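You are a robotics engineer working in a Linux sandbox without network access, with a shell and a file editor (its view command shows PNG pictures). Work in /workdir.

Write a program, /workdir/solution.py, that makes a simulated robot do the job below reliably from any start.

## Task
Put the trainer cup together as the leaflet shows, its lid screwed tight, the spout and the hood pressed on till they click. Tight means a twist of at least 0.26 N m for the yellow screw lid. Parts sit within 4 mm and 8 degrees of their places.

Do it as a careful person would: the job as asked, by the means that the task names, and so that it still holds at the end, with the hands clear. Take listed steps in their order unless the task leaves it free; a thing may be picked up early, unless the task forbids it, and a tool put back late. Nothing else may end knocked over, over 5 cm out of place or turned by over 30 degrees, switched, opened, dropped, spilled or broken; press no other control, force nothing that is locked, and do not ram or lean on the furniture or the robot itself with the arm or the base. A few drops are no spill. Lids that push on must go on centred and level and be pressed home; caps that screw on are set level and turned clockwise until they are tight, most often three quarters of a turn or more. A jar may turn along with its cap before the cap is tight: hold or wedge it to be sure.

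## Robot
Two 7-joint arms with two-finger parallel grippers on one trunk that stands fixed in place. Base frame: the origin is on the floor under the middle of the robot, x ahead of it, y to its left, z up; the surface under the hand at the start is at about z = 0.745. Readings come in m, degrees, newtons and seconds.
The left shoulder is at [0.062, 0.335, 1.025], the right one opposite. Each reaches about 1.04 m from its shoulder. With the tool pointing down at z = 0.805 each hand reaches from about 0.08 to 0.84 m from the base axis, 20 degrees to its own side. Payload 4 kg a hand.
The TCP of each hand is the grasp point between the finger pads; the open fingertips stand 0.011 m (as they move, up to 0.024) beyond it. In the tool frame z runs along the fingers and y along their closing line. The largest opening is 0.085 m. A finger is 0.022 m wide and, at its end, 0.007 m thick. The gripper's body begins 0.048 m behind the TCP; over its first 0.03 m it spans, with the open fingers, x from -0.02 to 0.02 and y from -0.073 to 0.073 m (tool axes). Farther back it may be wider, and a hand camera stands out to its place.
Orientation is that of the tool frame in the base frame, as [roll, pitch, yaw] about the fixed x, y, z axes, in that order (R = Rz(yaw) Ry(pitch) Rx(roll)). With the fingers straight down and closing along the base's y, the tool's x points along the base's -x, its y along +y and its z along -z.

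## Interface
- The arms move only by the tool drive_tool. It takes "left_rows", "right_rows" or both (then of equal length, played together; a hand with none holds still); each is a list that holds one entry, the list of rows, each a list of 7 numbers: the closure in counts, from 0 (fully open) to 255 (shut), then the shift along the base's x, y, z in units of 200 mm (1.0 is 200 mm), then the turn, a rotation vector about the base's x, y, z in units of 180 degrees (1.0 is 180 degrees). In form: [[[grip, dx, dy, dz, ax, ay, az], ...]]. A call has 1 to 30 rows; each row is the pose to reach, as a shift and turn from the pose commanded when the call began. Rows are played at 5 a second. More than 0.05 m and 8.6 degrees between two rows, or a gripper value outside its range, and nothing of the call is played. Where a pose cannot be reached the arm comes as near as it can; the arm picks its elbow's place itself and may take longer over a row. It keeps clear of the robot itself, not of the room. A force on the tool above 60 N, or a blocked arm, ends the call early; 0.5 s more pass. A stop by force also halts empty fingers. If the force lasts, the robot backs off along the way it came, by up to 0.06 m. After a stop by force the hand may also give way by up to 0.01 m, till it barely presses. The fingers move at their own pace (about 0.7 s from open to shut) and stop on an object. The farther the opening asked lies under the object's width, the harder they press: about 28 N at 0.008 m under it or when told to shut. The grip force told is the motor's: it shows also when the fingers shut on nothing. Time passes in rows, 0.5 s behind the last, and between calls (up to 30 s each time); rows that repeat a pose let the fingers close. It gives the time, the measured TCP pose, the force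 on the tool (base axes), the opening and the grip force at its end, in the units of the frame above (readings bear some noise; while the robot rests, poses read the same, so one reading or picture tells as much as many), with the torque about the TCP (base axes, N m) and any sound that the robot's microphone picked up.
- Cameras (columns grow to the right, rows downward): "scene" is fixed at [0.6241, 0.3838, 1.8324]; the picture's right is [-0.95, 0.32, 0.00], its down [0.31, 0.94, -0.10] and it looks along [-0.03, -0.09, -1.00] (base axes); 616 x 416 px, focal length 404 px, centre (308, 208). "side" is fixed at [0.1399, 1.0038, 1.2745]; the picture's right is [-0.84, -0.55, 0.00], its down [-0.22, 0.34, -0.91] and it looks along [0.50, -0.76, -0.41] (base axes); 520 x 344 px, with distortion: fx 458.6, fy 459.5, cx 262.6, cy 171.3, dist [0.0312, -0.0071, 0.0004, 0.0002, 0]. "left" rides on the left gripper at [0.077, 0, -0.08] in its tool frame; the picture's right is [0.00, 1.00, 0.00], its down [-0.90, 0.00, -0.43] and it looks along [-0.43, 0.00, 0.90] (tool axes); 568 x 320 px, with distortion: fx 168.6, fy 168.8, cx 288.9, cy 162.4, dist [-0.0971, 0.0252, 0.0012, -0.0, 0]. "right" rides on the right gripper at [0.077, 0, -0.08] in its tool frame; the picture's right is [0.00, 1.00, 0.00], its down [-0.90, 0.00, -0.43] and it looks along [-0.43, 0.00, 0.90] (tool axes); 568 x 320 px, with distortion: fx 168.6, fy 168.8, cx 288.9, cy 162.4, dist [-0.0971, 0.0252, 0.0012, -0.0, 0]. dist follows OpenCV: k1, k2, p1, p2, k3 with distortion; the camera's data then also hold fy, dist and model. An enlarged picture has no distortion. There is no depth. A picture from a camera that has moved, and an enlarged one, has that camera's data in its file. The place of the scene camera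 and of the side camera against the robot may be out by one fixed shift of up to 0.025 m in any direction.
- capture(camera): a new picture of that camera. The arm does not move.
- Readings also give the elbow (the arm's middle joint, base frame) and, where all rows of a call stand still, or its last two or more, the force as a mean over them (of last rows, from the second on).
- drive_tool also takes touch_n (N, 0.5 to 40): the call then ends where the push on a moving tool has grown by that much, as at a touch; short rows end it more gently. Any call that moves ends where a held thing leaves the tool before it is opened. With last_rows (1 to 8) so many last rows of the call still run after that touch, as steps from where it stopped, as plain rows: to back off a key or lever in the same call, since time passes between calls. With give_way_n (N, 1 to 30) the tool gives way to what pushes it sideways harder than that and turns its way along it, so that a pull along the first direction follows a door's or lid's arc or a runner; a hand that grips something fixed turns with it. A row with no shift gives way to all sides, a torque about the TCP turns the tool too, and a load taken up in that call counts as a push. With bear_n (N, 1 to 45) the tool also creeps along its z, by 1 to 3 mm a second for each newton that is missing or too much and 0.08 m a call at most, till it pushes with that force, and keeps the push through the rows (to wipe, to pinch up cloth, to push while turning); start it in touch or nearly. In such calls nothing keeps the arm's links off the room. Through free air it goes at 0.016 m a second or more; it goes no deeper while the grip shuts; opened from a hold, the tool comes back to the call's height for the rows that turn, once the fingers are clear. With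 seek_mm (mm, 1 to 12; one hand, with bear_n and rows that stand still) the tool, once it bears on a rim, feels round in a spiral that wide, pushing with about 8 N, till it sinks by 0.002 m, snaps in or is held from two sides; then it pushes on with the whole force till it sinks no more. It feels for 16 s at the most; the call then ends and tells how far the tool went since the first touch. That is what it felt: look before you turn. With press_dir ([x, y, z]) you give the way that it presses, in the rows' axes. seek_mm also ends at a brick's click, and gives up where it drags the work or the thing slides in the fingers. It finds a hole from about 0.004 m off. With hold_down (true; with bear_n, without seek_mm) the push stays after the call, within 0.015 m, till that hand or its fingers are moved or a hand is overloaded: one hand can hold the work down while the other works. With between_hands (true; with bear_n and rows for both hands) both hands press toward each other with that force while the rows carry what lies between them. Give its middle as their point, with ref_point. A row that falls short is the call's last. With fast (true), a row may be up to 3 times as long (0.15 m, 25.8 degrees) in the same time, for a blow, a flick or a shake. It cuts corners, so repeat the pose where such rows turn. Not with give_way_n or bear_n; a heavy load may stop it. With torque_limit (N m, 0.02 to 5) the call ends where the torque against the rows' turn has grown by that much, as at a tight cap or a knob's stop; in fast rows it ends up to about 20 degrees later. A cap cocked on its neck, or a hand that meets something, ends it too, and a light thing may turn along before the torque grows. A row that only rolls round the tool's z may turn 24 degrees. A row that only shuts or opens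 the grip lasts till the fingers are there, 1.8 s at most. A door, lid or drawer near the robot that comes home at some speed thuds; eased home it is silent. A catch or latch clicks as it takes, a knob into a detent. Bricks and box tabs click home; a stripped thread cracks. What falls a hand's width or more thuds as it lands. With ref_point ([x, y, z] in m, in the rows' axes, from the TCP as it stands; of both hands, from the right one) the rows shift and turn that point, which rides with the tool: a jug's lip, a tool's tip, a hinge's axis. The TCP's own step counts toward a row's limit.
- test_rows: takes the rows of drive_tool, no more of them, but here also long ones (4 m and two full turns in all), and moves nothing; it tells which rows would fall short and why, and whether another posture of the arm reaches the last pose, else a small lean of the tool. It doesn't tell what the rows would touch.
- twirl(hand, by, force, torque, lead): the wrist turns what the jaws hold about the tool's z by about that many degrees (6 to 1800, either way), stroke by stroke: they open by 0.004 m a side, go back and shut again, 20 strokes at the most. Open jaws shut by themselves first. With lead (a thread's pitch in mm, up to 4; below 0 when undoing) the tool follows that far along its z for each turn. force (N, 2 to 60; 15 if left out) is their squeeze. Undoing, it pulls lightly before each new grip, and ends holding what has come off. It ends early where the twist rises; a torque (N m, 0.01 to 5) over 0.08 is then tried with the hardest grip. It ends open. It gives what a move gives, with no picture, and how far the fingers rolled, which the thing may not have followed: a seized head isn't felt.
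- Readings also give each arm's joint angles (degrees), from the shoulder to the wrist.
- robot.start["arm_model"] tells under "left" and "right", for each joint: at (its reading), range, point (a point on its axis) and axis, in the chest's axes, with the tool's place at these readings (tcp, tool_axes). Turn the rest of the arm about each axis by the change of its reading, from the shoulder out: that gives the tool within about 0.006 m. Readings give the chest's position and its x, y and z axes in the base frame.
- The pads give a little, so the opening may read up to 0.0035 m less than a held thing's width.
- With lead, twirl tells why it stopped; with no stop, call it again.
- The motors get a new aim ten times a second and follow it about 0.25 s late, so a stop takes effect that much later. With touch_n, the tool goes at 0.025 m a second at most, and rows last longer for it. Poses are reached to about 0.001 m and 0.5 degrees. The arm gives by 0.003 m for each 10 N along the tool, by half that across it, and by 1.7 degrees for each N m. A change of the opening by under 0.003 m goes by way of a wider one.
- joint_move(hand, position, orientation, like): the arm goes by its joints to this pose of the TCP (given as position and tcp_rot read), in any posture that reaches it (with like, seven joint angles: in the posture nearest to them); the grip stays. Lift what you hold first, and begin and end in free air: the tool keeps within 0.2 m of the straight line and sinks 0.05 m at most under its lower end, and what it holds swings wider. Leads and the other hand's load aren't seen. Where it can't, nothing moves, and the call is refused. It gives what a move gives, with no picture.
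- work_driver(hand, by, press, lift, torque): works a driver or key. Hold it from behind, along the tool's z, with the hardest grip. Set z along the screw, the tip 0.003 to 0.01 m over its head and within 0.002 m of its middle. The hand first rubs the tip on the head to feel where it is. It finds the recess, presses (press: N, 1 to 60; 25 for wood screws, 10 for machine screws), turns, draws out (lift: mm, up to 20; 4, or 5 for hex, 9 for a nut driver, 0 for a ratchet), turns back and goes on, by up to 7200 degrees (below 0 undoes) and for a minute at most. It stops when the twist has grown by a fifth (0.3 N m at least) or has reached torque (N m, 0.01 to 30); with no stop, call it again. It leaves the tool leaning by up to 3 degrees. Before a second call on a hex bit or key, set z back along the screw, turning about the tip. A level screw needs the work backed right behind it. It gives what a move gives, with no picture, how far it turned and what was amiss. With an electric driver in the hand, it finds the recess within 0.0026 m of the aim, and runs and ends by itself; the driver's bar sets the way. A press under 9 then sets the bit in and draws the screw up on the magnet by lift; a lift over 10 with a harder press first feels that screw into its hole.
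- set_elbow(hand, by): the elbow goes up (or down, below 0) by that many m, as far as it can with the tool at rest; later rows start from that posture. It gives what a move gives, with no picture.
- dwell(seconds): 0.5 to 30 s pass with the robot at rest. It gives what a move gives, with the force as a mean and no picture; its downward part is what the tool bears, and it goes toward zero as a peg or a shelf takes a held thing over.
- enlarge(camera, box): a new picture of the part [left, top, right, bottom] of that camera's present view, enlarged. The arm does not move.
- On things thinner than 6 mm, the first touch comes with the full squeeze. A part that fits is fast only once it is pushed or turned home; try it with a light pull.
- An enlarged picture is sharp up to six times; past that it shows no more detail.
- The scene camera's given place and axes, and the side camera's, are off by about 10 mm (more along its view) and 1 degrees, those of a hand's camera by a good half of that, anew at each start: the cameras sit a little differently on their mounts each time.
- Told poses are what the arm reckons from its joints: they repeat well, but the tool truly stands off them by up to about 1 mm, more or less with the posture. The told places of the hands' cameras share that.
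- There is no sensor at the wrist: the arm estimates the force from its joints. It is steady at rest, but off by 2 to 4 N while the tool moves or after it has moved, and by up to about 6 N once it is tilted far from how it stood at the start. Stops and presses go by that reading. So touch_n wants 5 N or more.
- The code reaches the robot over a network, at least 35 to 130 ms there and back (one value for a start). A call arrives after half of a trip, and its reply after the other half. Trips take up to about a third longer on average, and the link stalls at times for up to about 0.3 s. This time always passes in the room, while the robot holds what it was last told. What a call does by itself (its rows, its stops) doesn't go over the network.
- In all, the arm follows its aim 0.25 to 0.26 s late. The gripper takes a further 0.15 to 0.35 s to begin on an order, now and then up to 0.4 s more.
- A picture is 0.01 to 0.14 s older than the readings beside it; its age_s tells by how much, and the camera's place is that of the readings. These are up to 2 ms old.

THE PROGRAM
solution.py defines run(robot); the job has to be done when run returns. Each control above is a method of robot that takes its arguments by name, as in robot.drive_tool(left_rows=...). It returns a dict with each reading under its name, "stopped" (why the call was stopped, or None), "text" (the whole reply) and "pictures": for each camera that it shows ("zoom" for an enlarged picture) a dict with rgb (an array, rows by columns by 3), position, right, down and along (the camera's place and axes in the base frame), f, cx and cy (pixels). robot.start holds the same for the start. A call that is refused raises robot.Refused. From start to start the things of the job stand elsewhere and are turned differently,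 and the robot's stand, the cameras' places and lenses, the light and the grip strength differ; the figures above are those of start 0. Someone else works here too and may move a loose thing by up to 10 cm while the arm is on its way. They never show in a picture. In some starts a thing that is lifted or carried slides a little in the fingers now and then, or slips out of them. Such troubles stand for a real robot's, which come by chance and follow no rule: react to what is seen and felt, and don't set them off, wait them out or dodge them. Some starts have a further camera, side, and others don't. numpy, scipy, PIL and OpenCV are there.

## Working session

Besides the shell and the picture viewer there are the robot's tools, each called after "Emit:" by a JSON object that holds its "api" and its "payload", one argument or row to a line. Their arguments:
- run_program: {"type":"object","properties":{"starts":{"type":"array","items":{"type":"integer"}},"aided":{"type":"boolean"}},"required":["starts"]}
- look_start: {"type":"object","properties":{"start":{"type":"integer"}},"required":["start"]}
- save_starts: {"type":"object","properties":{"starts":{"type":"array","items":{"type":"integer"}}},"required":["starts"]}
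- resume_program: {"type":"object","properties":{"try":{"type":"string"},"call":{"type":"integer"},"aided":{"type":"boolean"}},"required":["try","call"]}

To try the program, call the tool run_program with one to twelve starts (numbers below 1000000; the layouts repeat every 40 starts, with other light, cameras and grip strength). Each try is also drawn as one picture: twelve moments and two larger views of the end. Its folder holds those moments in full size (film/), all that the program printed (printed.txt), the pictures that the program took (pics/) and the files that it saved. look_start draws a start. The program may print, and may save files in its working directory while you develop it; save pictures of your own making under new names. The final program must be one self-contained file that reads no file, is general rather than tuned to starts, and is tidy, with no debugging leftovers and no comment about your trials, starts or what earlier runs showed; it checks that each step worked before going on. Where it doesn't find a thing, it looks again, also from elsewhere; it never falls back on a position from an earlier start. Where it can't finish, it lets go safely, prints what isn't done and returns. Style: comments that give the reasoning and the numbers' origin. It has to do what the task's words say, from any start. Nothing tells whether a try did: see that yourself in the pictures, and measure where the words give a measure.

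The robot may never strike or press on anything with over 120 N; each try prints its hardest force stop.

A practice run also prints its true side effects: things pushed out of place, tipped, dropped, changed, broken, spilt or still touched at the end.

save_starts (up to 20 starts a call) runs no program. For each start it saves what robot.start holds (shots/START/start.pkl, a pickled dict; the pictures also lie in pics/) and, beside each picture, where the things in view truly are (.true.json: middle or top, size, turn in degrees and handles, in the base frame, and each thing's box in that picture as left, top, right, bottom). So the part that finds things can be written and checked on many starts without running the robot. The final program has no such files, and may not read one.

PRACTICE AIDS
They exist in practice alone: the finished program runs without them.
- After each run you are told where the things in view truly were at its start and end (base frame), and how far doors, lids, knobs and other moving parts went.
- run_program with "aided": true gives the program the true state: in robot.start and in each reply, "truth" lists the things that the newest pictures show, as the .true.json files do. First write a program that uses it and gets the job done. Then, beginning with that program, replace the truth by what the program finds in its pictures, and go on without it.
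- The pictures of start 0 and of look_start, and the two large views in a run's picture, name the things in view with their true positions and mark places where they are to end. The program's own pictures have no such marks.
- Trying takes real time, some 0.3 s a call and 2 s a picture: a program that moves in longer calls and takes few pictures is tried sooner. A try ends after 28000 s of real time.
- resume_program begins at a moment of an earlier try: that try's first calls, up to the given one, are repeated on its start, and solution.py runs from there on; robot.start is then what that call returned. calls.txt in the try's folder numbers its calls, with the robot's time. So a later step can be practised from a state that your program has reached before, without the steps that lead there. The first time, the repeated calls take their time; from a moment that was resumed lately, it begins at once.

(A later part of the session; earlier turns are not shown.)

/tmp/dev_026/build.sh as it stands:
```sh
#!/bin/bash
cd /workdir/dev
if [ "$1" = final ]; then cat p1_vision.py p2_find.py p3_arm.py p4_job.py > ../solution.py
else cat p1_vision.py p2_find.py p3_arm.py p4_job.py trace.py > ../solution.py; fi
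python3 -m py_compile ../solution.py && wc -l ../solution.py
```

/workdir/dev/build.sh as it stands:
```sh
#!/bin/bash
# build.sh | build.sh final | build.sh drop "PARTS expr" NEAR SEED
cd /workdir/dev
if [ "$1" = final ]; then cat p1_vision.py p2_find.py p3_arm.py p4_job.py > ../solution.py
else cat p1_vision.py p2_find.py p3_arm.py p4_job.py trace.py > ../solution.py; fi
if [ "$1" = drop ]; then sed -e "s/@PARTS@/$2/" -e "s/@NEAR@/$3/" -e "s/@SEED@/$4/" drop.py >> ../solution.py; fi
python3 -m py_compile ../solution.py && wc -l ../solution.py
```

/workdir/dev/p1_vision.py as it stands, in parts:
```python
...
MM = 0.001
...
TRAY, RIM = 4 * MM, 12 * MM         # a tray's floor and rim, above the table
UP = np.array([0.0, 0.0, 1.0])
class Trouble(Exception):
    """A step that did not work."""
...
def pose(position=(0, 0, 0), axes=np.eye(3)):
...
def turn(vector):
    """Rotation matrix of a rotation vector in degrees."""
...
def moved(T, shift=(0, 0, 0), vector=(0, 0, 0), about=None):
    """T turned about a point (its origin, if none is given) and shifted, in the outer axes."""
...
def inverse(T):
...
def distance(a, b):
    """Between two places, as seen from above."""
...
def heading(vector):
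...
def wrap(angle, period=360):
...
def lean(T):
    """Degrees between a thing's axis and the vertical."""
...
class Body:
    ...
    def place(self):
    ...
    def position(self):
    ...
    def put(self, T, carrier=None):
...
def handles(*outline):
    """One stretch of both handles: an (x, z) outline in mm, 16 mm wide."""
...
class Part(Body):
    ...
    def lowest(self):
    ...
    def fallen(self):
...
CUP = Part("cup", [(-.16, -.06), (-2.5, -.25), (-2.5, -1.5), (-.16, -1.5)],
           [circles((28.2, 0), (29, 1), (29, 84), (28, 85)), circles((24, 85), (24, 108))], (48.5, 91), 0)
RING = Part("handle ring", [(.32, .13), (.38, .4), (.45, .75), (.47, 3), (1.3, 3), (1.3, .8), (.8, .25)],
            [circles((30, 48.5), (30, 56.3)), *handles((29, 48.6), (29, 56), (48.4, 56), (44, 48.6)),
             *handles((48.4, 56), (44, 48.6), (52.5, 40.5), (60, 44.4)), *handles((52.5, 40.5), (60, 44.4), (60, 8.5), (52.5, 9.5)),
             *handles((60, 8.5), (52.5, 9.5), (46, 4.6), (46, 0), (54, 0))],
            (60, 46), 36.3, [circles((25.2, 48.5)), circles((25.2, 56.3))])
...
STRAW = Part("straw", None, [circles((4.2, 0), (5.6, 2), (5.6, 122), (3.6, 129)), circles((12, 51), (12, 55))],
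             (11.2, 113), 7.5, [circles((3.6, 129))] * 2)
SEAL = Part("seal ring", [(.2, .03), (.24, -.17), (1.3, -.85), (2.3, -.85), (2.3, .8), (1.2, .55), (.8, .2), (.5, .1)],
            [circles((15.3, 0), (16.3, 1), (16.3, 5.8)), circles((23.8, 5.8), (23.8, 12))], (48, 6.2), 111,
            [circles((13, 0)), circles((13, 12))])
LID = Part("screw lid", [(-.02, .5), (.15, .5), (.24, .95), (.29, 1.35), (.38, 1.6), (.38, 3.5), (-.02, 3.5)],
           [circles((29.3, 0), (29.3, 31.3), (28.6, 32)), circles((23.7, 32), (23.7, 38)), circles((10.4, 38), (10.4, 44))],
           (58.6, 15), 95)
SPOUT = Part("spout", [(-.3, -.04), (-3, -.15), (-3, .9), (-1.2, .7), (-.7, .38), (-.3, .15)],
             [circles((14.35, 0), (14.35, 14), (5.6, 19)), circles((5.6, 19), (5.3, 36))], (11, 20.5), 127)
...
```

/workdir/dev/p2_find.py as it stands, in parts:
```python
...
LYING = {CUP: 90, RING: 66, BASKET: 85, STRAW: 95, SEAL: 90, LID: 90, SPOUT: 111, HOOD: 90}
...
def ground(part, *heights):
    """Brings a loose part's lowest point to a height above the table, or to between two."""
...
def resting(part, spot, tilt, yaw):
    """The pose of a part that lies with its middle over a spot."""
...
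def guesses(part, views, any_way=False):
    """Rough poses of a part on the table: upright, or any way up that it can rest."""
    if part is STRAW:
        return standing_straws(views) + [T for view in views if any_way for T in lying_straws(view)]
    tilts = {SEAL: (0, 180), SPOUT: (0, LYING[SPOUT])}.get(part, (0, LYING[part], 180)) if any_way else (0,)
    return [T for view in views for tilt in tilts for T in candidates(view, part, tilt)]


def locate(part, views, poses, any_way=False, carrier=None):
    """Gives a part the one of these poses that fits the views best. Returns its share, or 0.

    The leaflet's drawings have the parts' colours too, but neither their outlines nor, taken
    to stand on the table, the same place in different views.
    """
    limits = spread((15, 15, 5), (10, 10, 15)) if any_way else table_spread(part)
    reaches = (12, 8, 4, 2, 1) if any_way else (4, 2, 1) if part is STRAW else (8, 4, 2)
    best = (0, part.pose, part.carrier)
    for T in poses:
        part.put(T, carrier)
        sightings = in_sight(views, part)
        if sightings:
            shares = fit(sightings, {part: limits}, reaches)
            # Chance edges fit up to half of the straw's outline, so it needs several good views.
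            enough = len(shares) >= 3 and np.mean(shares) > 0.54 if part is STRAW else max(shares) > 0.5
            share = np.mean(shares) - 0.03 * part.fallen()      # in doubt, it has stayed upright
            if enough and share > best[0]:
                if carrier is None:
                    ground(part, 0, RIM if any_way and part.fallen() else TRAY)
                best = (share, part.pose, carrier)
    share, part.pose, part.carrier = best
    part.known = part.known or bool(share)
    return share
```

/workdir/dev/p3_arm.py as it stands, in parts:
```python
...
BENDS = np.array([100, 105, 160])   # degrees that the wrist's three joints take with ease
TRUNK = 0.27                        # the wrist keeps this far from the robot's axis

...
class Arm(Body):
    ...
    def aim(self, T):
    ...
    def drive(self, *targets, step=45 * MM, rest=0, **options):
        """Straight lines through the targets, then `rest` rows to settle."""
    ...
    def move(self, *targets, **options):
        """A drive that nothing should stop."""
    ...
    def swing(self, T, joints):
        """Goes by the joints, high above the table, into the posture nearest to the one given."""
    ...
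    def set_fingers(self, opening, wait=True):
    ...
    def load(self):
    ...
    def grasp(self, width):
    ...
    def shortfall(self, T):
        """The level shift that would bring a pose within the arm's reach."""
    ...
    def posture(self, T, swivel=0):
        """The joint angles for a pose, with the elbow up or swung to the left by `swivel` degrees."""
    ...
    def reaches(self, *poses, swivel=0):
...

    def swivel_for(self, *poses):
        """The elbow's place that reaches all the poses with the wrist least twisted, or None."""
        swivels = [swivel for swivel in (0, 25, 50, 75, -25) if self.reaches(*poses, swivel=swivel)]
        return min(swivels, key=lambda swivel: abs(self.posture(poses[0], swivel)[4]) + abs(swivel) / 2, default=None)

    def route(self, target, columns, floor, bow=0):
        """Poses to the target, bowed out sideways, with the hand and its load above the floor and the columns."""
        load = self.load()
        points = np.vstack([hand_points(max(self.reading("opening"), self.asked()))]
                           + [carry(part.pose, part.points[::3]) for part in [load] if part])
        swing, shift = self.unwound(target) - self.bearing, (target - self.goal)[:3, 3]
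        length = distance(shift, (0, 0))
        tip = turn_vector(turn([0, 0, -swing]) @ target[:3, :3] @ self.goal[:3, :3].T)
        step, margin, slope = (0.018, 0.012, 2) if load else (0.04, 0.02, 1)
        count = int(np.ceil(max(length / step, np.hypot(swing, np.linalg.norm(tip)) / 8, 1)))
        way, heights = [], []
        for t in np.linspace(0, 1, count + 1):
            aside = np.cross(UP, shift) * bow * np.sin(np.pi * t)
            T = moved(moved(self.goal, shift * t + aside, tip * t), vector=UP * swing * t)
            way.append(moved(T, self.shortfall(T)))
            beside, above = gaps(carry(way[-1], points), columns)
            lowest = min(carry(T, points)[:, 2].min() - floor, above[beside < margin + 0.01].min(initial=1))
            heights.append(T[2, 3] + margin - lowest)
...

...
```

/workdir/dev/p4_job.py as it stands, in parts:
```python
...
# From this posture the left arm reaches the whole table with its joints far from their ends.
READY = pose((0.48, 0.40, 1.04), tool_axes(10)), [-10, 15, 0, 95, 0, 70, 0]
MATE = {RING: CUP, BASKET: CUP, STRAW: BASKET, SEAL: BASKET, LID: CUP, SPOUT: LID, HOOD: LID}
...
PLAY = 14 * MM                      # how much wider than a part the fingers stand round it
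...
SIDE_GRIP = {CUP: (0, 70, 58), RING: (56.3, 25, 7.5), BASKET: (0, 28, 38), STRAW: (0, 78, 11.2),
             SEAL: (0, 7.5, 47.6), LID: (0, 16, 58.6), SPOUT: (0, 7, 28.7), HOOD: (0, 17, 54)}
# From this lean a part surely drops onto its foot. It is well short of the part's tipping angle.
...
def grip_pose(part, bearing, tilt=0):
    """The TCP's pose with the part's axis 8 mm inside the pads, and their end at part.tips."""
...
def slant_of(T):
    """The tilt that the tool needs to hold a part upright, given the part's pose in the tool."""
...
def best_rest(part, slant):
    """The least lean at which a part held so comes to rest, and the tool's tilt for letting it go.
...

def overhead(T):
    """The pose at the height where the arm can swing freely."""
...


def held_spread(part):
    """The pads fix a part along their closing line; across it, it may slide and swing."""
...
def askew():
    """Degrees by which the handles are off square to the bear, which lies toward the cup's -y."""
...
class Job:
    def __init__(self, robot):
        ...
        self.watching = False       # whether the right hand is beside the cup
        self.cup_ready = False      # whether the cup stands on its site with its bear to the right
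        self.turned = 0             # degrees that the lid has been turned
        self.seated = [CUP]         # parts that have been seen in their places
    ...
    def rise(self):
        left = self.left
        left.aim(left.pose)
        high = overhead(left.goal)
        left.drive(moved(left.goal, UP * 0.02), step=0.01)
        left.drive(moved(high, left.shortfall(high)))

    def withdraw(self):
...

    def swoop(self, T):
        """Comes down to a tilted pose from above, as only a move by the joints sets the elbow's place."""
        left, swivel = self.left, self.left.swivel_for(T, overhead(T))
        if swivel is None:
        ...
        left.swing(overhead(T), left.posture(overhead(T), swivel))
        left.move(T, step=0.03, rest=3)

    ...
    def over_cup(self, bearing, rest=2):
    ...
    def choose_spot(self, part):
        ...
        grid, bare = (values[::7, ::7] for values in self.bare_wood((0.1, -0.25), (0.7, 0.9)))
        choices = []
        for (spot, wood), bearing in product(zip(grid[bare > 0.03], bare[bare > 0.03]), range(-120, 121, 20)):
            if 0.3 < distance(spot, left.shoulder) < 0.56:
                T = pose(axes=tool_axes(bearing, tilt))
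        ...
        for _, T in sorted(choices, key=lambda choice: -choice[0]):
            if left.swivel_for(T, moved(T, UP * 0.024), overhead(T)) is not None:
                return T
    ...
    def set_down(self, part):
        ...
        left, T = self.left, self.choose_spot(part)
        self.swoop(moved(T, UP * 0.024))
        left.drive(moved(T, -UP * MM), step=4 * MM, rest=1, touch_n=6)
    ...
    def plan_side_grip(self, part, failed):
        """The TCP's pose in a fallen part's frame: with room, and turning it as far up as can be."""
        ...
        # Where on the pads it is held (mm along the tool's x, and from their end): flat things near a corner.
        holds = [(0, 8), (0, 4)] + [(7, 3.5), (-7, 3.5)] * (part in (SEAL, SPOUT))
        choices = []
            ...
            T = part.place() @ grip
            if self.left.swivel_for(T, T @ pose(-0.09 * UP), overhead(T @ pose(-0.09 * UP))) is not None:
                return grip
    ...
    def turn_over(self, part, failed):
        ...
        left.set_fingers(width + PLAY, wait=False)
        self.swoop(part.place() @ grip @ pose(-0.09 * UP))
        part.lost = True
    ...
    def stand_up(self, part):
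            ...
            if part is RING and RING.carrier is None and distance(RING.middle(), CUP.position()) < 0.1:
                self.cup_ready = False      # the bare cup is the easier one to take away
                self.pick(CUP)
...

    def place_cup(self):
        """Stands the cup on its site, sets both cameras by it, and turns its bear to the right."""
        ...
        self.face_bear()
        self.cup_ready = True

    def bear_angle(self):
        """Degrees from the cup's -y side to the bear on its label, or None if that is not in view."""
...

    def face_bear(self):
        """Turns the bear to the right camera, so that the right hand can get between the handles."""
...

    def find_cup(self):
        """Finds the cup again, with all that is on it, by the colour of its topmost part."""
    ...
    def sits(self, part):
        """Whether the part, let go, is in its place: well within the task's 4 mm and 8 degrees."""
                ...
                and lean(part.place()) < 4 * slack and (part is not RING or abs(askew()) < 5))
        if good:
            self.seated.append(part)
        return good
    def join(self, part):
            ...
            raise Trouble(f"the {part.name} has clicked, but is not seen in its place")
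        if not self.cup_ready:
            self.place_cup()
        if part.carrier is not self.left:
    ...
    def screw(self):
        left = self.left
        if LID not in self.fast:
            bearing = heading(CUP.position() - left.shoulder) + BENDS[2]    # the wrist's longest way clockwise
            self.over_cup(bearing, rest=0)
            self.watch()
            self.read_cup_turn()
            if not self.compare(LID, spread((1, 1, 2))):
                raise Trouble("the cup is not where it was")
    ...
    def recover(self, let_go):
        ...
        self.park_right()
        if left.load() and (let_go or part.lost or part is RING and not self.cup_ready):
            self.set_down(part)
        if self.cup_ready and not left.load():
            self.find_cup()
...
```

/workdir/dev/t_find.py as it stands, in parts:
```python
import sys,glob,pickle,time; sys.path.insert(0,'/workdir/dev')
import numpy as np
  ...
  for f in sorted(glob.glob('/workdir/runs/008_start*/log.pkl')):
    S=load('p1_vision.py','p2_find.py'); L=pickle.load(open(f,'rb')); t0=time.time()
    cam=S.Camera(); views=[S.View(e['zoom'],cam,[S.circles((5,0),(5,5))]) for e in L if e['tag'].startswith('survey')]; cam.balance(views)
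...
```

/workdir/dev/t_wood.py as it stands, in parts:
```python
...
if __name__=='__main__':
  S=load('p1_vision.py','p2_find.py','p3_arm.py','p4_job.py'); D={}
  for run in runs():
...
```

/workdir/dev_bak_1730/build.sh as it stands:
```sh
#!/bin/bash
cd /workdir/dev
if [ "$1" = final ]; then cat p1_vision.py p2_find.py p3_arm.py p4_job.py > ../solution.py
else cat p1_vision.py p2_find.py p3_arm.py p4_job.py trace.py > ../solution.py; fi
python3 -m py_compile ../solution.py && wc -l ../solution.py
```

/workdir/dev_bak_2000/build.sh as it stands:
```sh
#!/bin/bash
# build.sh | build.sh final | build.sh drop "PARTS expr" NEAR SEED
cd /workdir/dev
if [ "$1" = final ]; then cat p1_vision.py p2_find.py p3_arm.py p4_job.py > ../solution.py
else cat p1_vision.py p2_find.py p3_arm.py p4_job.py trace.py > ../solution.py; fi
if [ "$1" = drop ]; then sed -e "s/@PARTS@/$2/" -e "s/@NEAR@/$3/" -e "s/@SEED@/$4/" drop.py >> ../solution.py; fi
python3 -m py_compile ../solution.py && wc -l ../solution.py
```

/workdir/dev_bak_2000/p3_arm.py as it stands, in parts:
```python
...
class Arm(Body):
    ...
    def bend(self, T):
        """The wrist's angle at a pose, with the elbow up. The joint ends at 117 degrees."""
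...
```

```bash
cd /workdir && cp -r dev dev_bak_2130 && python3 - <<'EOF'
p='dev/p2_find.py'; s=open(p).read()
s=s.replace("""    tilts = {SEAL: (0, 180), SPOUT: (0, LYING[SPOUT])}.get(part, (0, LYING[part], 180)) if any_way else (0,)
""","""    tilts = (0, LYING[part], 180)[:2 if part is SPOUT else 3] if any_way else (0,)
""")
old=s[s.index("            share = np.mean(shares) - 0.03"):s.index("    share, part.pose, part.carrier = best")]
new='''            fitted = part.lowest()
            if carrier is None:
                ground(part, 0, RIM if part is STRAW and part.fallen() else TRAY)
            # Upside down a part has much the same outline, but at another height: 0.02 off for each mm.
            doubt = 20 * max(abs(part.lowest() - fitted) - 2 * MM, 0) + 0.03 * part.fallen()
            share = np.mean(shares) - doubt * any_way
            if enough and share > best[0]:
                best = (share, part.pose, carrier)
'''
s=s.replace(old,new); open(p,'w').write(s)

p='dev/p4_job.py'; s=open(p).read()
s=s.replace("SEAL: (0, 7.5, 47.6)","SEAL: (0, 6.8, 47.6)")
s=s.replace("[(7, 3.5), (-7, 3.5)] * (part in (SEAL, SPOUT))","[(8, 3), (-8, 3)] * (part in (SEAL, SPOUT))")
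s=s.replace("""        choices = []
        for side, roll, slant, (across, depth) in product(sides, rolls, range(-135, 181, 15), holds):
""","""        # From nearer to the ring's axis, the inner finger would meet the handle's own bend.
        slants, choices = [slant for slant in range(-135, 181, 15) if part is not RING or 60 <= abs(slant) <= 135], []
        for side, roll, slant, (across, depth) in product(sides, rolls, slants, holds):
""")
# cup_ready
s=s.replace("""        self.cup_ready = False      # whether the cup stands on its site with its bear to the right
""","""        self.faced = False          # whether the cup has been stood there with its bear to the right
""")
s=s.replace("self.cup_ready = False      # the bare","self.faced = False          # the bare")
s=s.replace("self.cup_ready = True","self.faced = True").replace("self.cup_ready = False","self.faced = False")
s=s.replace("        if not self.cup_ready:\n","        if not self.cup_ready():\n")
s=s.replace("part is RING and not self.cup_ready):","part is RING and not self.cup_ready()):")
s=s.replace("if self.cup_ready and not left.load():","if self.faced and not left.load():")
s=s.replace('''    def place_cup(self):''','''    def cup_ready(self):
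        """A cup that has left its site is stood back as long as it is bare."""
        return self.faced and (RING in self.seated or distance(CUP.position(), self.site) < 0.03)

    def place_cup(self):''')
s=s.replace("""            left.aim(left.pose)
            if distance(part.position(), before) > 0.02:
""","""            left.aim(left.pose)
            if part is RING and not self.cup_ready():
                raise Trouble("the cup has left its place")
            if distance(part.position(), before) > 0.02:
""")
# spin
old=s[s.index("    def face_bear(self):"):s.index("    def find_cup(self):")]
new='''    def spin(self, part, bearing, angle):
        """Takes the cup or the ring where it stands, and turns it."""
        left, grip = self.left, grip_pose(part, bearing)
        left.set_fingers(part.width + PLAY, wait=False)
        if left.pose[2, 3] > grip[2, 3] + 0.01:
            self.over_cup(bearing, rest=0)
            if left.drive(grip, step=5 * MM, rest=1, touch_n=6):
                raise Trouble(f"the left hand cannot get round the {part.name}")
        else:
            left.roll(bearing - left.bearing)
        left.grasp(part.width)
        left.roll(angle)
        left.set_fingers(part.width + PLAY)
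        part.put(moved(part.place(), vector=UP * angle), part.carrier)

    def face_bear(self):
        """Turns the bear to the right camera, so that the right hand can get between the handles."""
        for _ in range(7):
            angle = self.bear_angle()
            if angle is not None and abs(angle) < 4:
                return
            angle = 150 if angle is None else angle
            self.spin(CUP, angle / 2 - 10, -angle)
        raise Trouble("the cup's bear label was not found")

    def read_cup_turn(self):
        """False if the bear is too far round the side to be read well."""
        angle, ring = self.bear_angle(), RING.place()
        if angle is not None:
            CUP.put(pose(CUP.position(), turn(UP * angle)))
        if LID not in self.fast:        # only tightening the lid turns the ring along unseen
            RING.put(ring, RING.carrier)
        return angle is not None and abs(angle) < 15

'''
s=s.replace(old,new)
s=s.replace("""        if good:
            self.seated.append(part)""","""        if good and part not in self.seated:
            self.seated.append(part)""")
s=s.replace("""        if LID not in self.fast:
            bearing = heading(CUP.position()""","""        if LID not in self.fast:
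            if abs(askew()) > 5:        # something has knocked the handles round
                self.spin(RING, wrap(heading(RING.place()[:3, 0]), 180), -askew())
                if not self.sits(RING):
                    raise Trouble("the handles are not square to the bear")
            bearing = heading(CUP.position()""")
open(p,'w').write(s)
EOF
grep -n "cup_ready\|faced" dev/p4_job.py
cat > /tmp/sg.py <<'EOF'
import sys; sys.path.insert(0,'/workdir/dev')
from t_find import *
S=load('p1_vision.py','p2_find.py','p3_arm.py','p4_job.py')
class R: start=pickle.load(open('/workdir/shots/1/start.pkl','rb'))
J=S.Job(R)
for part,tilt in ((S.SEAL,180),(S.SEAL,90),(S.RING,66),(S.RING,180),(S.LID,180),(S.LID,90),(S.CUP,90),(S.BASKET,180),(S.BASKET,85),(S.SPOUT,111),(S.STRAW,95)):
  out=''
  for spot,yaw in (((.45,.3),0),((.3,.2),100),((.65,0),200),((.7,.6),300),((.25,.1),45),((.75,.3),140)):
    part.put(S.resting(part,np.array([*spot,0]),tilt,yaw)); t=time.time()
    try:
        g=J.plan_side_grip(part,[]); sl=S.slant_of(S.inverse(g)); out+=' | sl%4.0f t%3.0f ->%s'%(sl,180-S.lean(part.place()@g),np.round(S.best_rest(part,sl)))
    except S.Trouble as e: out+=' | none'
  print(part.name,tilt,out,'%.1fs'%(time.time()-t))
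EOF
python3 /tmp/sg.py
```

```text
91:        self.faced = False          # whether the cup has been stood there with its bear to the right
298:            if part is RING and not self.cup_ready():
458:                self.faced = False          # the bare cup is the easier one to take away
481:    def cup_ready(self):
483:        return self.faced and (RING in self.seated or distance(CUP.position(), self.site) < 0.03)
511:        self.faced = True
622:            self.faced = False
675:        if not self.cup_ready():
787:        if left.load() and (let_go or part.lost or part is RING and not self.cup_ready()):
789:        if self.faced and not left.load():
seal ring 180  | sl 135 t 45 ->[ 0 60] | sl 135 t 45 ->[ 0 60] | sl 135 t 45 ->[ 0 60] | sl 135 t 45 ->[ 0 60] | sl 135 t 45 ->[ 0 60] | sl 135 t 45 ->[ 0 60] 0.1s
seal ring 90  | sl  90 t  0 ->[ 0 60] | sl  90 t  0 ->[ 0 60] | sl  75 t 15 ->[ 0 60] | sl  75 t 15 ->[ 0 60] | sl  75 t 15 ->[ 0 60] | sl 105 t 15 ->[ 0 60] 0.1s
handle ring 66  | sl  60 t  6 ->[ 0. 60.] | sl  60 t  6 ->[ 0. 60.] | sl  60 t  6 ->[ 0. 60.] | none | sl  60 t  6 ->[ 0. 60.] | sl  75 t  9 ->[ 0. 75.] 0.0s
handle ring 180  | sl 135 t 45 ->[66. 69.] | none | sl 135 t 45 ->[66. 69.] | sl 135 t 45 ->[66. 69.] | none | sl 135 t 45 ->[66. 69.] 0.0s
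screw lid 180  | sl 150 t 30 ->[90. 60.] | sl 150 t 30 ->[90. 60.] | sl 150 t 30 ->[90. 60.] | sl 150 t 30 ->[90. 60.] | sl 150 t 30 ->[90. 60.] | sl 135 t 45 ->[90. 45.] 0.1s
screw lid 90  | sl  90 t  0 ->[ 0 60] | sl  90 t  0 ->[ 0 60] | sl  75 t 15 ->[ 0 60] | sl  75 t 15 ->[ 0 60] | sl  75 t 15 ->[ 0 60] | sl  90 t 10 ->[ 0 60] 0.1s
cup 90  | sl -45 t 45 ->[  0. -45.] | sl  60 t 30 ->[ 0. 60.] | sl -45 t 45 ->[  0. -45.] | sl -45 t 45 ->[  0. -45.] | sl  75 t 15 ->[ 0. 75.] | sl-120 t 30 ->[ 90. -30.] 0.1s
fruit basket 180  | sl 135 t 45 ->[85. 50.] | sl 135 t 45 ->[85. 50.] | sl 135 t 45 ->[85. 50.] | sl 135 t 45 ->[85. 50.] | sl 135 t 45 ->[85. 50.] | sl 135 t 45 ->[85. 50.] 0.1s
fruit basket 85  | sl -45 t 40 ->[  0. -45.] | sl  60 t 25 ->[ 0. 60.] | sl -45 t 40 ->[  0. -45.] | sl -45 t 40 ->[  0. -45.] | sl  60 t 25 ->[ 0. 60.] | sl  75 t 22 ->[ 0. 75.] 0.1s
spout 111  | sl  90 t 21 ->[ 0 60] | sl  90 t 21 ->[ 0 60] | sl  90 t 21 ->[ 0 60] | sl  90 t 21 ->[ 0 60] | sl  90 t 21 ->[ 0 60] | sl 105 t 20 ->[ 0 75] 0.1s
straw 95  | sl  75 t 20 ->[ 0. 75.] | sl  75 t 20 ->[ 0. 75.] | sl  75 t 20 ->[ 0. 75.] | sl  75 t 20 ->[ 0. 75.] | sl  75 t 20 ->[ 0. 75.] | sl-120 t 25 ->[ 95. -25.] 0.1s
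```

```bash
cd /workdir && python3 - <<'EOF'
p='dev/p4_job.py'; s=open(p).read()
old=s[s.index("def overhead(T):"):s.index("def held_spread(part):")]
s=s.replace(old,"")
s=s.replace("""        high = overhead(left.goal)
        left.drive(moved(left.goal, UP * 0.02), step=0.01)
        left.drive(moved(high, left.shortfall(high)))
""","""        left.drive(moved(left.goal, UP * 0.02), step=0.01)
        left.drive(left.overhead(left.goal))
""")
old=s[s.index("        left, swivel = self.left, self.left.swivel_for(T, overhead(T))"):s.index("        left.move(T, step=0.03, rest=3)")]
s=s.replace(old,'''        left, swivel = self.left, self.left.swivel_for(T)
        if swivel is None:
            raise Trouble("the left arm cannot get there")
        self.rise()
        left.swing(left.overhead(T), left.posture(left.overhead(T), swivel))
''')
s=s.replace("left.swivel_for(T, moved(T, UP * 0.024), overhead(T))","left.swivel_for(moved(T, UP * 0.024), T)")
s=s.replace("self.left.swivel_for(T, T @ pose(-0.09 * UP), overhead(T @ pose(-0.09 * UP)))","self.left.swivel_for(T @ pose(-0.09 * UP), T)")
s=s.replace("READY = pose((0.48, 0.40, 1.04)","READY = pose((0.48, 0.40, HIGH)")
# swoop takes the pose to be reached afterwards too
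s=s.replace("def swoop(self, T):","def swoop(self, T, then):").replace("self.left.swivel_for(T)\n","self.left.swivel_for(T, then)\n")
s=s.replace("self.swoop(moved(T, UP * 0.024))","self.swoop(moved(T, UP * 0.024), T)")
s=s.replace("self.swoop(part.place() @ grip @ pose(-0.09 * UP))","self.swoop(part.place() @ grip @ pose(-0.09 * UP), part.place() @ grip)")
open(p,'w').write(s)
p='dev/p3_arm.py'; s=open(p).read()
old=s[s.index("    def swivel_for(self, *poses):"):s.index("    def route(")]
s=s.replace(old,'''    def overhead(self, T):
        """The nearest pose at the height where the arm can swing freely."""
        high = moved(T, UP * max(HIGH - T[2, 3], 0))
        return moved(high, self.shortfall(high) * 1.01)

    def swivel_for(self, T, then):
        """The elbow's place that reaches two poses from overhead with the wrist least twisted, or None."""
        swivels = [swivel for swivel in (0, 25, 50, 75, -25) if self.reaches(self.overhead(T), T, then, swivel=swivel)]
        return min(swivels, key=lambda swivel: abs(self.posture(then, swivel)[4]) + abs(swivel) / 2, default=None)

''')
s=s.replace("TRUNK = 0.27 ","HIGH = 1.04                         # a TCP this high is over all things, and under the wall cabinet\nTRUNK = 0.27 ")
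open(p,'w').write(s)
EOF
grep -n "overhead" dev/p4_job.py; python3 /tmp/sg.py | cut -c1-200
```

```text
112:        left.drive(left.overhead(left.goal))
125:        left.swing(left.overhead(T), left.posture(left.overhead(T), swivel))
seal ring 180  | sl 135 t 45 ->[ 0 60] | sl 135 t 45 ->[ 0 60] | sl 135 t 45 ->[ 0 60] | sl 135 t 45 ->[ 0 60] | sl 135 t 45 ->[ 0 60] | sl 135 t 45 ->[ 0 60] 0.1s
seal ring 90  | sl  90 t  0 ->[ 0 60] | sl  90 t  0 ->[ 0 60] | sl  90 t  0 ->[ 0 60] | sl  75 t 15 ->[ 0 60] | sl  75 t 15 ->[ 0 60] | sl  90 t  0 ->[ 0 60] 0.1s
handle ring 66  | sl  60 t  6 ->[ 0. 60.] | sl  60 t  6 ->[ 0. 60.] | sl  60 t  6 ->[ 0. 60.] | sl  60 t  6 ->[ 0. 60.] | sl  60 t  6 ->[ 0. 60.] | sl  75 t  9 ->[ 0. 75.] 0.0s
handle ring 180  | sl 135 t 45 ->[66. 69.] | none | sl 135 t 45 ->[66. 69.] | sl 135 t 45 ->[66. 69.] | none | sl 135 t 45 ->[66. 69.] 0.0s
screw lid 180  | sl 150 t 30 ->[90. 60.] | sl 150 t 30 ->[90. 60.] | sl 150 t 30 ->[90. 60.] | sl 150 t 30 ->[90. 60.] | sl 150 t 30 ->[90. 60.] | sl 150 t 30 ->[90. 60.] 0.1s
screw lid 90  | sl  90 t  0 ->[ 0 60] | sl  90 t  0 ->[ 0 60] | sl  90 t  0 ->[ 0 60] | sl  75 t 15 ->[ 0 60] | sl  75 t 15 ->[ 0 60] | sl  90 t  0 ->[ 0 60] 0.1s
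cup 90  | sl -45 t 45 ->[  0. -45.] | sl  60 t 30 ->[ 0. 60.] | sl -45 t 45 ->[  0. -45.] | sl -45 t 45 ->[  0. -45.] | sl  75 t 15 ->[ 0. 75.] | sl  75 t 25 ->[ 0. 75.] 0.1s
fruit basket 180  | sl 135 t 45 ->[85. 50.] | sl 135 t 45 ->[85. 50.] | sl 135 t 45 ->[85. 50.] | sl 135 t 45 ->[85. 50.] | sl 135 t 45 ->[85. 50.] | sl 135 t 45 ->[85. 50.] 0.1s
fruit basket 85  | sl -45 t 40 ->[  0. -45.] | sl  60 t 25 ->[ 0. 60.] | sl -45 t 40 ->[  0. -45.] | sl -45 t 40 ->[  0. -45.] | sl  60 t 25 ->[ 0. 60.] | sl  75 t 14 ->[ 0. 75.] 0.1s
spout 111  | sl  90 t 21 ->[ 0 60] | sl  90 t 21 ->[ 0 60] | sl  90 t 21 ->[ 0 60] | sl  90 t 21 ->[ 0 60] | sl  90 t 21 ->[ 0 60] | sl 105 t 11 ->[ 0 75] 0.1s
straw 95  | sl  75 t 20 ->[ 0. 75.] | sl  75 t 20 ->[ 0. 75.] | sl  75 t 20 ->[ 0. 75.] | sl  75 t 20 ->[ 0. 75.] | sl  75 t 20 ->[ 0. 75.] | sl-105 t 10 ->[ 95. -10.] 0.1s
```

```bash
cd /workdir; dev/build.sh drop "[p.name for p in PARTS]" 0.35 1
```

```text
1800 ../solution.py
```

Emit:
{"api": "run_program", "payload": {
  "starts": [128,129,130,131,132,133,134,135],
  "aided": true
}}

```text
start 128: the program ran to its end; ended at 1033 s after 551 calls; force stops 0; side effects: none; picture: runs/041_start128/film.png
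truly, at the start (base frame, m): blue trainer cup middle [0.716, 0.364, 0.799], turned -122.0 degrees; orange handle ring middle [0.507, 0.442, 0.775], turned -158.0 degrees; green fruit basket middle [0.645, 0.664, 0.777], turned -91.0 degrees; white inner straw middle [0.69, 0.488, 0.813], turned 84.0 degrees; pink seal ring middle [0.712, 0.15, 0.755], turned 163.0 degrees; yellow screw lid middle [0.497, 0.29, 0.767], turned 6.0 degrees; teal spout middle [0.691, 0.272, 0.763], turned 133.0 degrees; purple hood middle [0.759, -0.03, 0.768], turned 55.0 degrees; cream tray middle [0.65, 0.537, 0.764], turned -96.0 degrees; white tray middle [0.657, 0.125, 0.751], turned -93.0 degrees
truly, at the end (base frame, m): blue trainer cup middle [0.392, 0.174, 0.799], turned 1.0 degrees; orange handle ring middle [0.392, 0.174, 0.809], turned -179.0 degrees; green fruit basket middle [0.392, 0.173, 0.83], turned -154.0 degrees; white inner straw middle [0.392, 0.173, 0.817], turned 73.0 degrees; pink seal ring middle [0.392, 0.173, 0.862], turned -122.0 degrees; yellow screw lid middle [0.497, 0.29, 0.767], turned 6.0 degrees; teal spout middle [0.691, 0.272, 0.763], turned 133.0 degrees; purple hood middle [0.759, -0.03, 0.768], turned 55.0 degrees; white tray middle [0.657, 0.125, 0.751], turned -93.0 degrees
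While standing the cup: the left hand was stopped (forced drop of cup).
While standing the cup: the left hand was stopped in row 9 (left hand): the held thing left the tool; the commanded pose is now the measured one.
While putting on the handle ring: the left hand was stopped (forced drop of handle ring).
While putting on the fruit basket: the left hand was stopped (forced drop of fruit basket).
While putting on the straw: the left hand was stopped (forced drop of straw).
While putting on the seal ring: the left hand was stopped (forced drop of seal ring).
While putting on the seal ring: the seal ring does not sit right.
While putting on the seal ring: the seal ring does not sit right.
While putting on the seal ring: the left hand was stopped in row 2 (left hand): the held thing left the tool; the commanded pose is now the measured one.
While putting on the seal ring: the seal ring does not sit right.
Not done: putting on the seal ring, putting on the screw lid, tightening the lid, putting on the spout, putting on the hood
real 1275 cpu 120

start 129: the program ran to its end; ended at 128 s after 77 calls; force stops 0; side effects: trainer is still touched; picture: runs/041_start129/film.png
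truly, at the start (base frame, m): blue trainer cup middle [0.708, 0.204, 0.799], turned -70.0 degrees; orange handle ring middle [0.635, 0.315, 0.773], turned -167.0 degrees; green fruit basket middle [0.603, 0.41, 0.78], turned -92.0 degrees; white inner straw middle [0.706, 0.4, 0.813], turned 90.0 degrees; pink seal ring middle [0.596, 0.177, 0.751], turned 77.0 degrees; yellow screw lid middle [0.631, -0.005, 0.771], turned -129.0 degrees; teal spout middle [0.518, 0.045, 0.763], turned -159.0 degrees; purple hood middle [0.651, -0.114, 0.768], turned -122.0 degrees; cream tray middle [0.661, 0.445, 0.764], turned -90.0 degrees
truly, at the end (base frame, m): blue trainer cup middle [0.49, 0.402, 1.014], turned 16.0 degrees; orange handle ring middle [0.638, 0.327, 0.773], turned -180.0 degrees; green fruit basket middle [0.603, 0.41, 0.78], turned -92.0 degrees; white inner straw middle [0.706, 0.4, 0.813], turned 90.0 degrees; pink seal ring middle [0.596, 0.177, 0.751], turned 77.0 degrees; yellow screw lid middle [0.631, -0.005, 0.771], turned -129.0 degrees; teal spout middle [0.518, 0.045, 0.763], turned -159.0 degrees; purple hood middle [0.651, -0.114, 0.768], turned -122.0 degrees; cream tray middle [0.661, 0.445, 0.764], turned -90.0 degrees
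While standing the cup: the left hand was stopped (forced drop of cup).
While standing the cup: it found no way there; nothing moved.
While standing the cup: it found no way there; nothing moved.
While standing the cup: it found no way there; nothing moved.
While standing the cup: it found no way there; nothing moved.
Clearing the hands: it found no way there; nothing moved
Not done: standing the cup, putting on the handle ring, putting on the fruit basket, putting on the straw, putting on the seal ring, putting on the screw lid, tightening the lid, putting on the spout, putting on the hood
real 158 cpu 15

start 130: the program ran to its end; ended at 1230 s after 655 calls; force stops 0; side effects: none; picture: runs/041_start130/film.png
truly, at the start (base frame, m): blue trainer cup middle [0.5, 0.293, 0.799], turned 86.0 degrees; orange handle ring middle [0.615, 0.632, 0.775], turned 87.0 degrees; green fruit basket middle [0.531, 0.417, 0.777], turned -65.0 degrees; white inner straw middle [0.645, 0.53, 0.813], turned 100.0 degrees; pink seal ring middle [0.482, 0.156, 0.754], turned -101.0 degrees; yellow screw lid middle [0.685, -0.025, 0.767], turned -67.0 degrees; teal spout middle [0.587, 0.283, 0.763], turned -103.0 degrees; purple hood middle [0.685, 0.305, 0.768], turned -110.0 degrees; white tray middle [0.611, 0.115, 0.751], turned -90.0 degrees
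truly, at the end (base frame, m): blue trainer cup middle [0.333, 0.209, 0.799], turned -15.0 degrees; orange handle ring middle [0.334, 0.208, 0.809], turned -16.0 degrees; green fruit basket middle [0.333, 0.208, 0.83], turned -37.0 degrees; white inner straw middle [0.333, 0.208, 0.817], turned -142.0 degrees; pink seal ring middle [0.333, 0.209, 0.862], turned -30.0 degrees; yellow screw lid middle [0.333, 0.209, 0.862], turned 116.0 degrees; teal spout middle [0.332, 0.209, 0.891], turned -101.0 degrees; purple hood middle [0.333, 0.209, 0.895], turned -103.0 degrees; cream tray middle [0.592, 0.566, 0.764], turned -80.0 degrees; trainer cup leaflet middle [0.842, 0.307, 0.878], turned -89.0 degrees; white tray middle [0.611, 0.115, 0.751], turned -90.0 degrees
While standing the cup: the left hand was stopped (forced drop of cup).
While putting on the handle ring: the left hand was stopped (forced drop of handle ring).
While putting on the fruit basket: the left hand was stopped (forced drop of fruit basket).
While putting on the straw: the left hand was stopped (forced drop of straw).
While putting on the straw: it found no way there; nothing moved.
While putting on the seal ring: the left hand was stopped (forced drop of seal ring).
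While putting on the screw lid: the left hand was stopped (forced drop of screw lid).
While putting on the spout: the left hand was stopped (forced drop of spout).
While putting on the hood: the left hand was stopped (forced drop of hood).
The trainer cup is together.
real 2008 cpu 108

start 131: the program ran to its end; ended at 1191 s after 577 calls; force stops 0; side effects: none; picture: runs/041_start131/film.png
truly, at the start (base frame, m): blue trainer cup middle [0.67, 0.336, 0.799], turned -121.0 degrees; orange handle ring middle [0.508, 0.638, 0.775], turned 21.0 degrees; green fruit basket middle [0.66, 0.586, 0.78], turned 81.0 degrees; white inner straw middle [0.642, 0.531, 0.813], turned 87.0 degrees; pink seal ring middle [0.599, 0.242, 0.751], turned 34.0 degrees; yellow screw lid middle [0.509, 0.289, 0.767], turned 57.0 degrees; teal spout middle [0.459, 0.052, 0.763], turned 178.0 degrees; purple hood middle [0.644, -0.017, 0.768], turned 114.0 degrees; white tray middle [0.611, 0.115, 0.751], turned -90.0 degrees; cream tray middle [0.599, 0.578, 0.764], turned -93.0 degrees
truly, at the end (base frame, m): blue trainer cup middle [0.33, 0.21, 0.799], turned -2.0 degrees; orange handle ring middle [0.331, 0.209, 0.809], turned 178.0 degrees; green fruit basket middle [0.33, 0.21, 0.83], turned 102.0 degrees; white inner straw middle [0.189, 0.05, 0.056], turned 23.0 degrees; pink seal ring middle [0.599, 0.242, 0.751], turned 34.0 degrees; yellow screw lid middle [0.509, 0.289, 0.767], turned 57.0 degrees; teal spout middle [0.459, 0.052, 0.763], turned 178.0 degrees; purple hood middle [0.644, -0.017, 0.768], turned 114.0 degrees; white tray middle [0.611, 0.115, 0.751], turned -90.0 degrees
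While standing the cup: the left hand was stopped (forced drop of cup).
While putting on the handle ring: the left hand was stopped (forced drop of handle ring).
While putting on the handle ring: it found no way there; nothing moved.
While putting on the fruit basket: the left hand was stopped (forced drop of fruit basket).
While putting on the straw: the left hand was stopped (forced drop of straw).
While putting on the straw: the straw is nowhere to be seen.
While putting on the straw: the straw is nowhere to be seen.
While putting on the straw: the straw is nowhere to be seen.
While putting on the straw: the straw is nowhere to be seen.
Not done: putting on the straw, putting on the seal ring, putting on the screw lid, tightening the lid, putting on the spout, putting on the hood
real 1850 cpu 284

start 132: the program ran to its end; ended at 325 s after 201 calls; force stops 0; side effects: none; picture: runs/041_start132/film.png
truly, at the start (base frame, m): blue trainer cup middle [0.723, 0.432, 0.799], turned -135.0 degrees; orange handle ring middle [0.615, 0.513, 0.775], turned -75.0 degrees; green fruit basket middle [0.63, 0.65, 0.78], turned 30.0 degrees; white inner straw middle [0.716, 0.547, 0.813], turned 91.0 degrees; pink seal ring middle [0.694, 0.104, 0.755], turned -168.0 degrees; yellow screw lid middle [0.559, 0.327, 0.767], turned 120.0 degrees; teal spout middle [0.627, 0.111, 0.767], turned -148.0 degrees; purple hood middle [0.72, 0.314, 0.768], turned -153.0 degrees; white tray middle [0.661, 0.165, 0.751], turned -90.0 degrees
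truly, at the end (base frame, m): blue trainer cup middle [0.391, 0.211, 0.799], turned 2.0 degrees; orange handle ring middle [0.39, 0.21, 0.809], turned 2.0 degrees; green fruit basket middle [0.339, 0.264, 0.767], turned -36.0 degrees; white inner straw middle [0.716, 0.547, 0.813], turned 91.0 degrees; pink seal ring middle [0.694, 0.104, 0.755], turned -168.0 degrees; yellow screw lid middle [0.559, 0.327, 0.767], turned 120.0 degrees; teal spout middle [0.627, 0.111, 0.767], turned -148.0 degrees; purple hood middle [0.72, 0.314, 0.768], turned -153.0 degrees; white tray middle [0.661, 0.165, 0.751], turned -90.0 degrees
While standing the cup: the left hand was stopped (forced drop of cup).
While putting on the handle ring: the left hand was stopped (forced drop of handle ring).
While putting on the fruit basket: the left hand was stopped (forced drop of fruit basket).
While putting on the fruit basket: there is no room to take the fruit basket.
While putting on the fruit basket: there is no room to take the fruit basket.
While putting on the fruit basket: there is no room to take the fruit basket.
While putting on the fruit basket: there is no room to take the fruit basket.
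Not done: putting on the fruit basket, putting on the straw, putting on the seal ring, putting on the screw lid, tightening the lid, putting on the spout, putting on the hood
real 384 cpu 33

start 133: the program ran to its end; ended at 430 s after 259 calls; force stops 0; side effects: trainer basket is still touched; picture: runs/041_start133/film.png
truly, at the start (base frame, m): blue trainer cup middle [0.558, 0.266, 0.799], turned -128.0 degrees; orange handle ring middle [0.471, 0.488, 0.775], turned 15.0 degrees; green fruit basket middle [0.452, 0.236, 0.777], turned -5.0 degrees; white inner straw middle [0.604, 0.434, 0.813], turned 99.0 degrees; pink seal ring middle [0.426, -0.061, 0.754], turned -35.0 degrees; yellow screw lid middle [0.505, -0.018, 0.771], turned 90.0 degrees; teal spout middle [0.645, 0.227, 0.763], turned -112.0 degrees; purple hood middle [0.536, -0.126, 0.768], turned 167.0 degrees; white tray middle [0.555, 0.027, 0.751], turned -90.0 degrees; cream tray middle [0.553, 0.471, 0.764], turned -81.0 degrees
truly, at the end (base frame, m): blue trainer cup middle [0.284, 0.21, 0.799], turned -1.0 degrees; orange handle ring middle [0.284, 0.209, 0.809], turned 180.0 degrees; green fruit basket middle [0.025, 0.171, 0.762], turned -19.0 degrees; white inner straw middle [0.604, 0.434, 0.813], turned 99.0 degrees; pink seal ring middle [0.426, -0.061, 0.754], turned -35.0 degrees; yellow screw lid middle [0.505, -0.018, 0.771], turned 90.0 degrees; teal spout middle [0.645, 0.227, 0.763], turned -112.0 degrees; purple hood middle [0.536, -0.126, 0.768], turned 167.0 degrees; white tray middle [0.555, 0.027, 0.751], turned -90.0 degrees; cream tray middle [0.553, 0.471, 0.764], turned -81.0 degrees
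While standing the cup: the left hand was stopped (forced drop of cup).
While putting on the handle ring: the left hand was stopped (forced drop of handle ring).
While putting on the handle ring: it found no way there; nothing moved.
While putting on the fruit basket: the left hand was stopped (forced drop of fruit basket).
While putting on the fruit basket: there is no room to take the fruit basket.
While putting on the fruit basket: there is no room to take the fruit basket.
While putting on the fruit basket: there is no room to take the fruit basket.
While putting on the fruit basket: there is no room to take the fruit basket.
Not done: putting on the fruit basket, putting on the straw, putting on the seal ring, putting on the screw lid, tightening the lid, putting on the spout, putting on the hood
real 525 cpu 35

start 134: the program ran to its end; ended at 1175 s after 682 calls; force stops 0; side effects: none; picture: runs/041_start134/film.png
truly, at the start (base frame, m): blue trainer cup middle [0.698, 0.317, 0.799], turned 83.0 degrees; orange handle ring middle [0.598, 0.385, 0.775], turned -74.0 degrees; green fruit basket middle [0.682, 0.532, 0.78], turned 171.0 degrees; white inner straw middle [0.704, 0.473, 0.813], turned 104.0 degrees; pink seal ring middle [0.697, 0.199, 0.751], turned -88.0 degrees; yellow screw lid middle [0.63, 0.057, 0.771], turned 5.0 degrees; teal spout middle [0.643, -0.058, 0.763], turned -78.0 degrees; purple hood middle [0.515, 0.122, 0.768], turned -72.0 degrees; cream tray middle [0.65, 0.506, 0.764], turned -76.0 degrees
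truly, at the end (base frame, m): blue trainer cup middle [0.378, 0.209, 0.799], turned -13.0 degrees; orange handle ring middle [0.378, 0.208, 0.809], turned -12.0 degrees; green fruit basket middle [0.377, 0.21, 0.83], turned 156.0 degrees; white inner straw middle [0.377, 0.21, 0.817], turned 112.0 degrees; pink seal ring middle [0.377, 0.21, 0.862], turned -116.0 degrees; yellow screw lid middle [0.378, 0.209, 0.862], turned -171.0 degrees; teal spout middle [0.378, 0.209, 0.89], turned -22.0 degrees; purple hood middle [0.378, 0.209, 0.895], turned -175.0 degrees; cream tray middle [0.65, 0.506, 0.764], turned -76.0 degrees
While standing the cup: the left hand was stopped (forced drop of cup).
While putting on the handle ring: the left hand was stopped (forced drop of handle ring).
While putting on the fruit basket: the left hand was stopped (forced drop of fruit basket).
While putting on the straw: the left hand was stopped (forced drop of straw).
While putting on the seal ring: the left hand was stopped (forced drop of seal ring).
While putting on the screw lid: the left hand was stopped (forced drop of screw lid).
While putting on the spout: the left hand was stopped (forced drop of spout).
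While putting on the hood: the left hand was stopped (forced drop of hood).
The trainer cup is together.
real 1897 cpu 85

start 135: the program ran to its end; ended at 1934 s after 1066 calls; force stops 0; side effects: none; picture: runs/041_start135/film.png
truly, at the start (base frame, m): blue trainer cup middle [0.681, 0.392, 0.799], turned 160.0 degrees; orange handle ring middle [0.462, 0.573, 0.773], turned -111.0 degrees; green fruit basket middle [0.595, 0.609, 0.78], turned -32.0 degrees; white inner straw middle [0.656, 0.55, 0.813], turned 90.0 degrees; pink seal ring middle [0.547, 0.162, 0.755], turned -77.0 degrees; yellow screw lid middle [0.658, 0.025, 0.767], turned -36.0 degrees; teal spout middle [0.6, 0.239, 0.767], turned 82.0 degrees; purple hood middle [0.535, 0.412, 0.768], turned 61.0 degrees; cream tray middle [0.611, 0.595, 0.764], turned -90.0 degrees
truly, at the end (base frame, m): blue trainer cup middle [0.342, 0.208, 0.799], turned -4.0 degrees; orange handle ring middle [0.341, 0.207, 0.809], turned -4.0 degrees; green fruit basket middle [0.341, 0.207, 0.83], turned 57.0 degrees; white inner straw middle [0.34, 0.207, 0.817], turned 97.0 degrees; pink seal ring middle [0.341, 0.207, 0.862], turned -152.0 degrees; yellow screw lid middle [0.342, 0.208, 0.862], turned 158.0 degrees; teal spout middle [0.342, 0.208, 0.89], turned 168.0 degrees; purple hood middle [0.342, 0.208, 0.895], turned 62.0 degrees; cream tray middle [0.611, 0.595, 0.764], turned -90.0 degrees; white tray middle [0.599, 0.151, 0.751], turned -100.0 degrees; trainer cup leaflet middle [0.841, 0.344, 0.878], turned -92.0 degrees
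While standing the cup: the left hand was stopped (forced drop of cup).
While putting on the handle ring: the left hand was stopped (forced drop of handle ring).
While putting on the fruit basket: the left hand was stopped (forced drop of fruit basket).
While putting on the fruit basket: it found no way there; nothing moved.
While putting on the straw: the left hand was stopped (forced drop of straw).
While putting on the seal ring: the left hand was stopped (forced drop of seal ring).
While putting on the screw lid: the left hand was stopped (forced drop of screw lid).
While putting on the spout: the left hand was stopped (forced drop of spout).
While putting on the hood: the left hand was stopped (forced drop of hood).
The trainer cup is together.
real 2979 cpu 168
```

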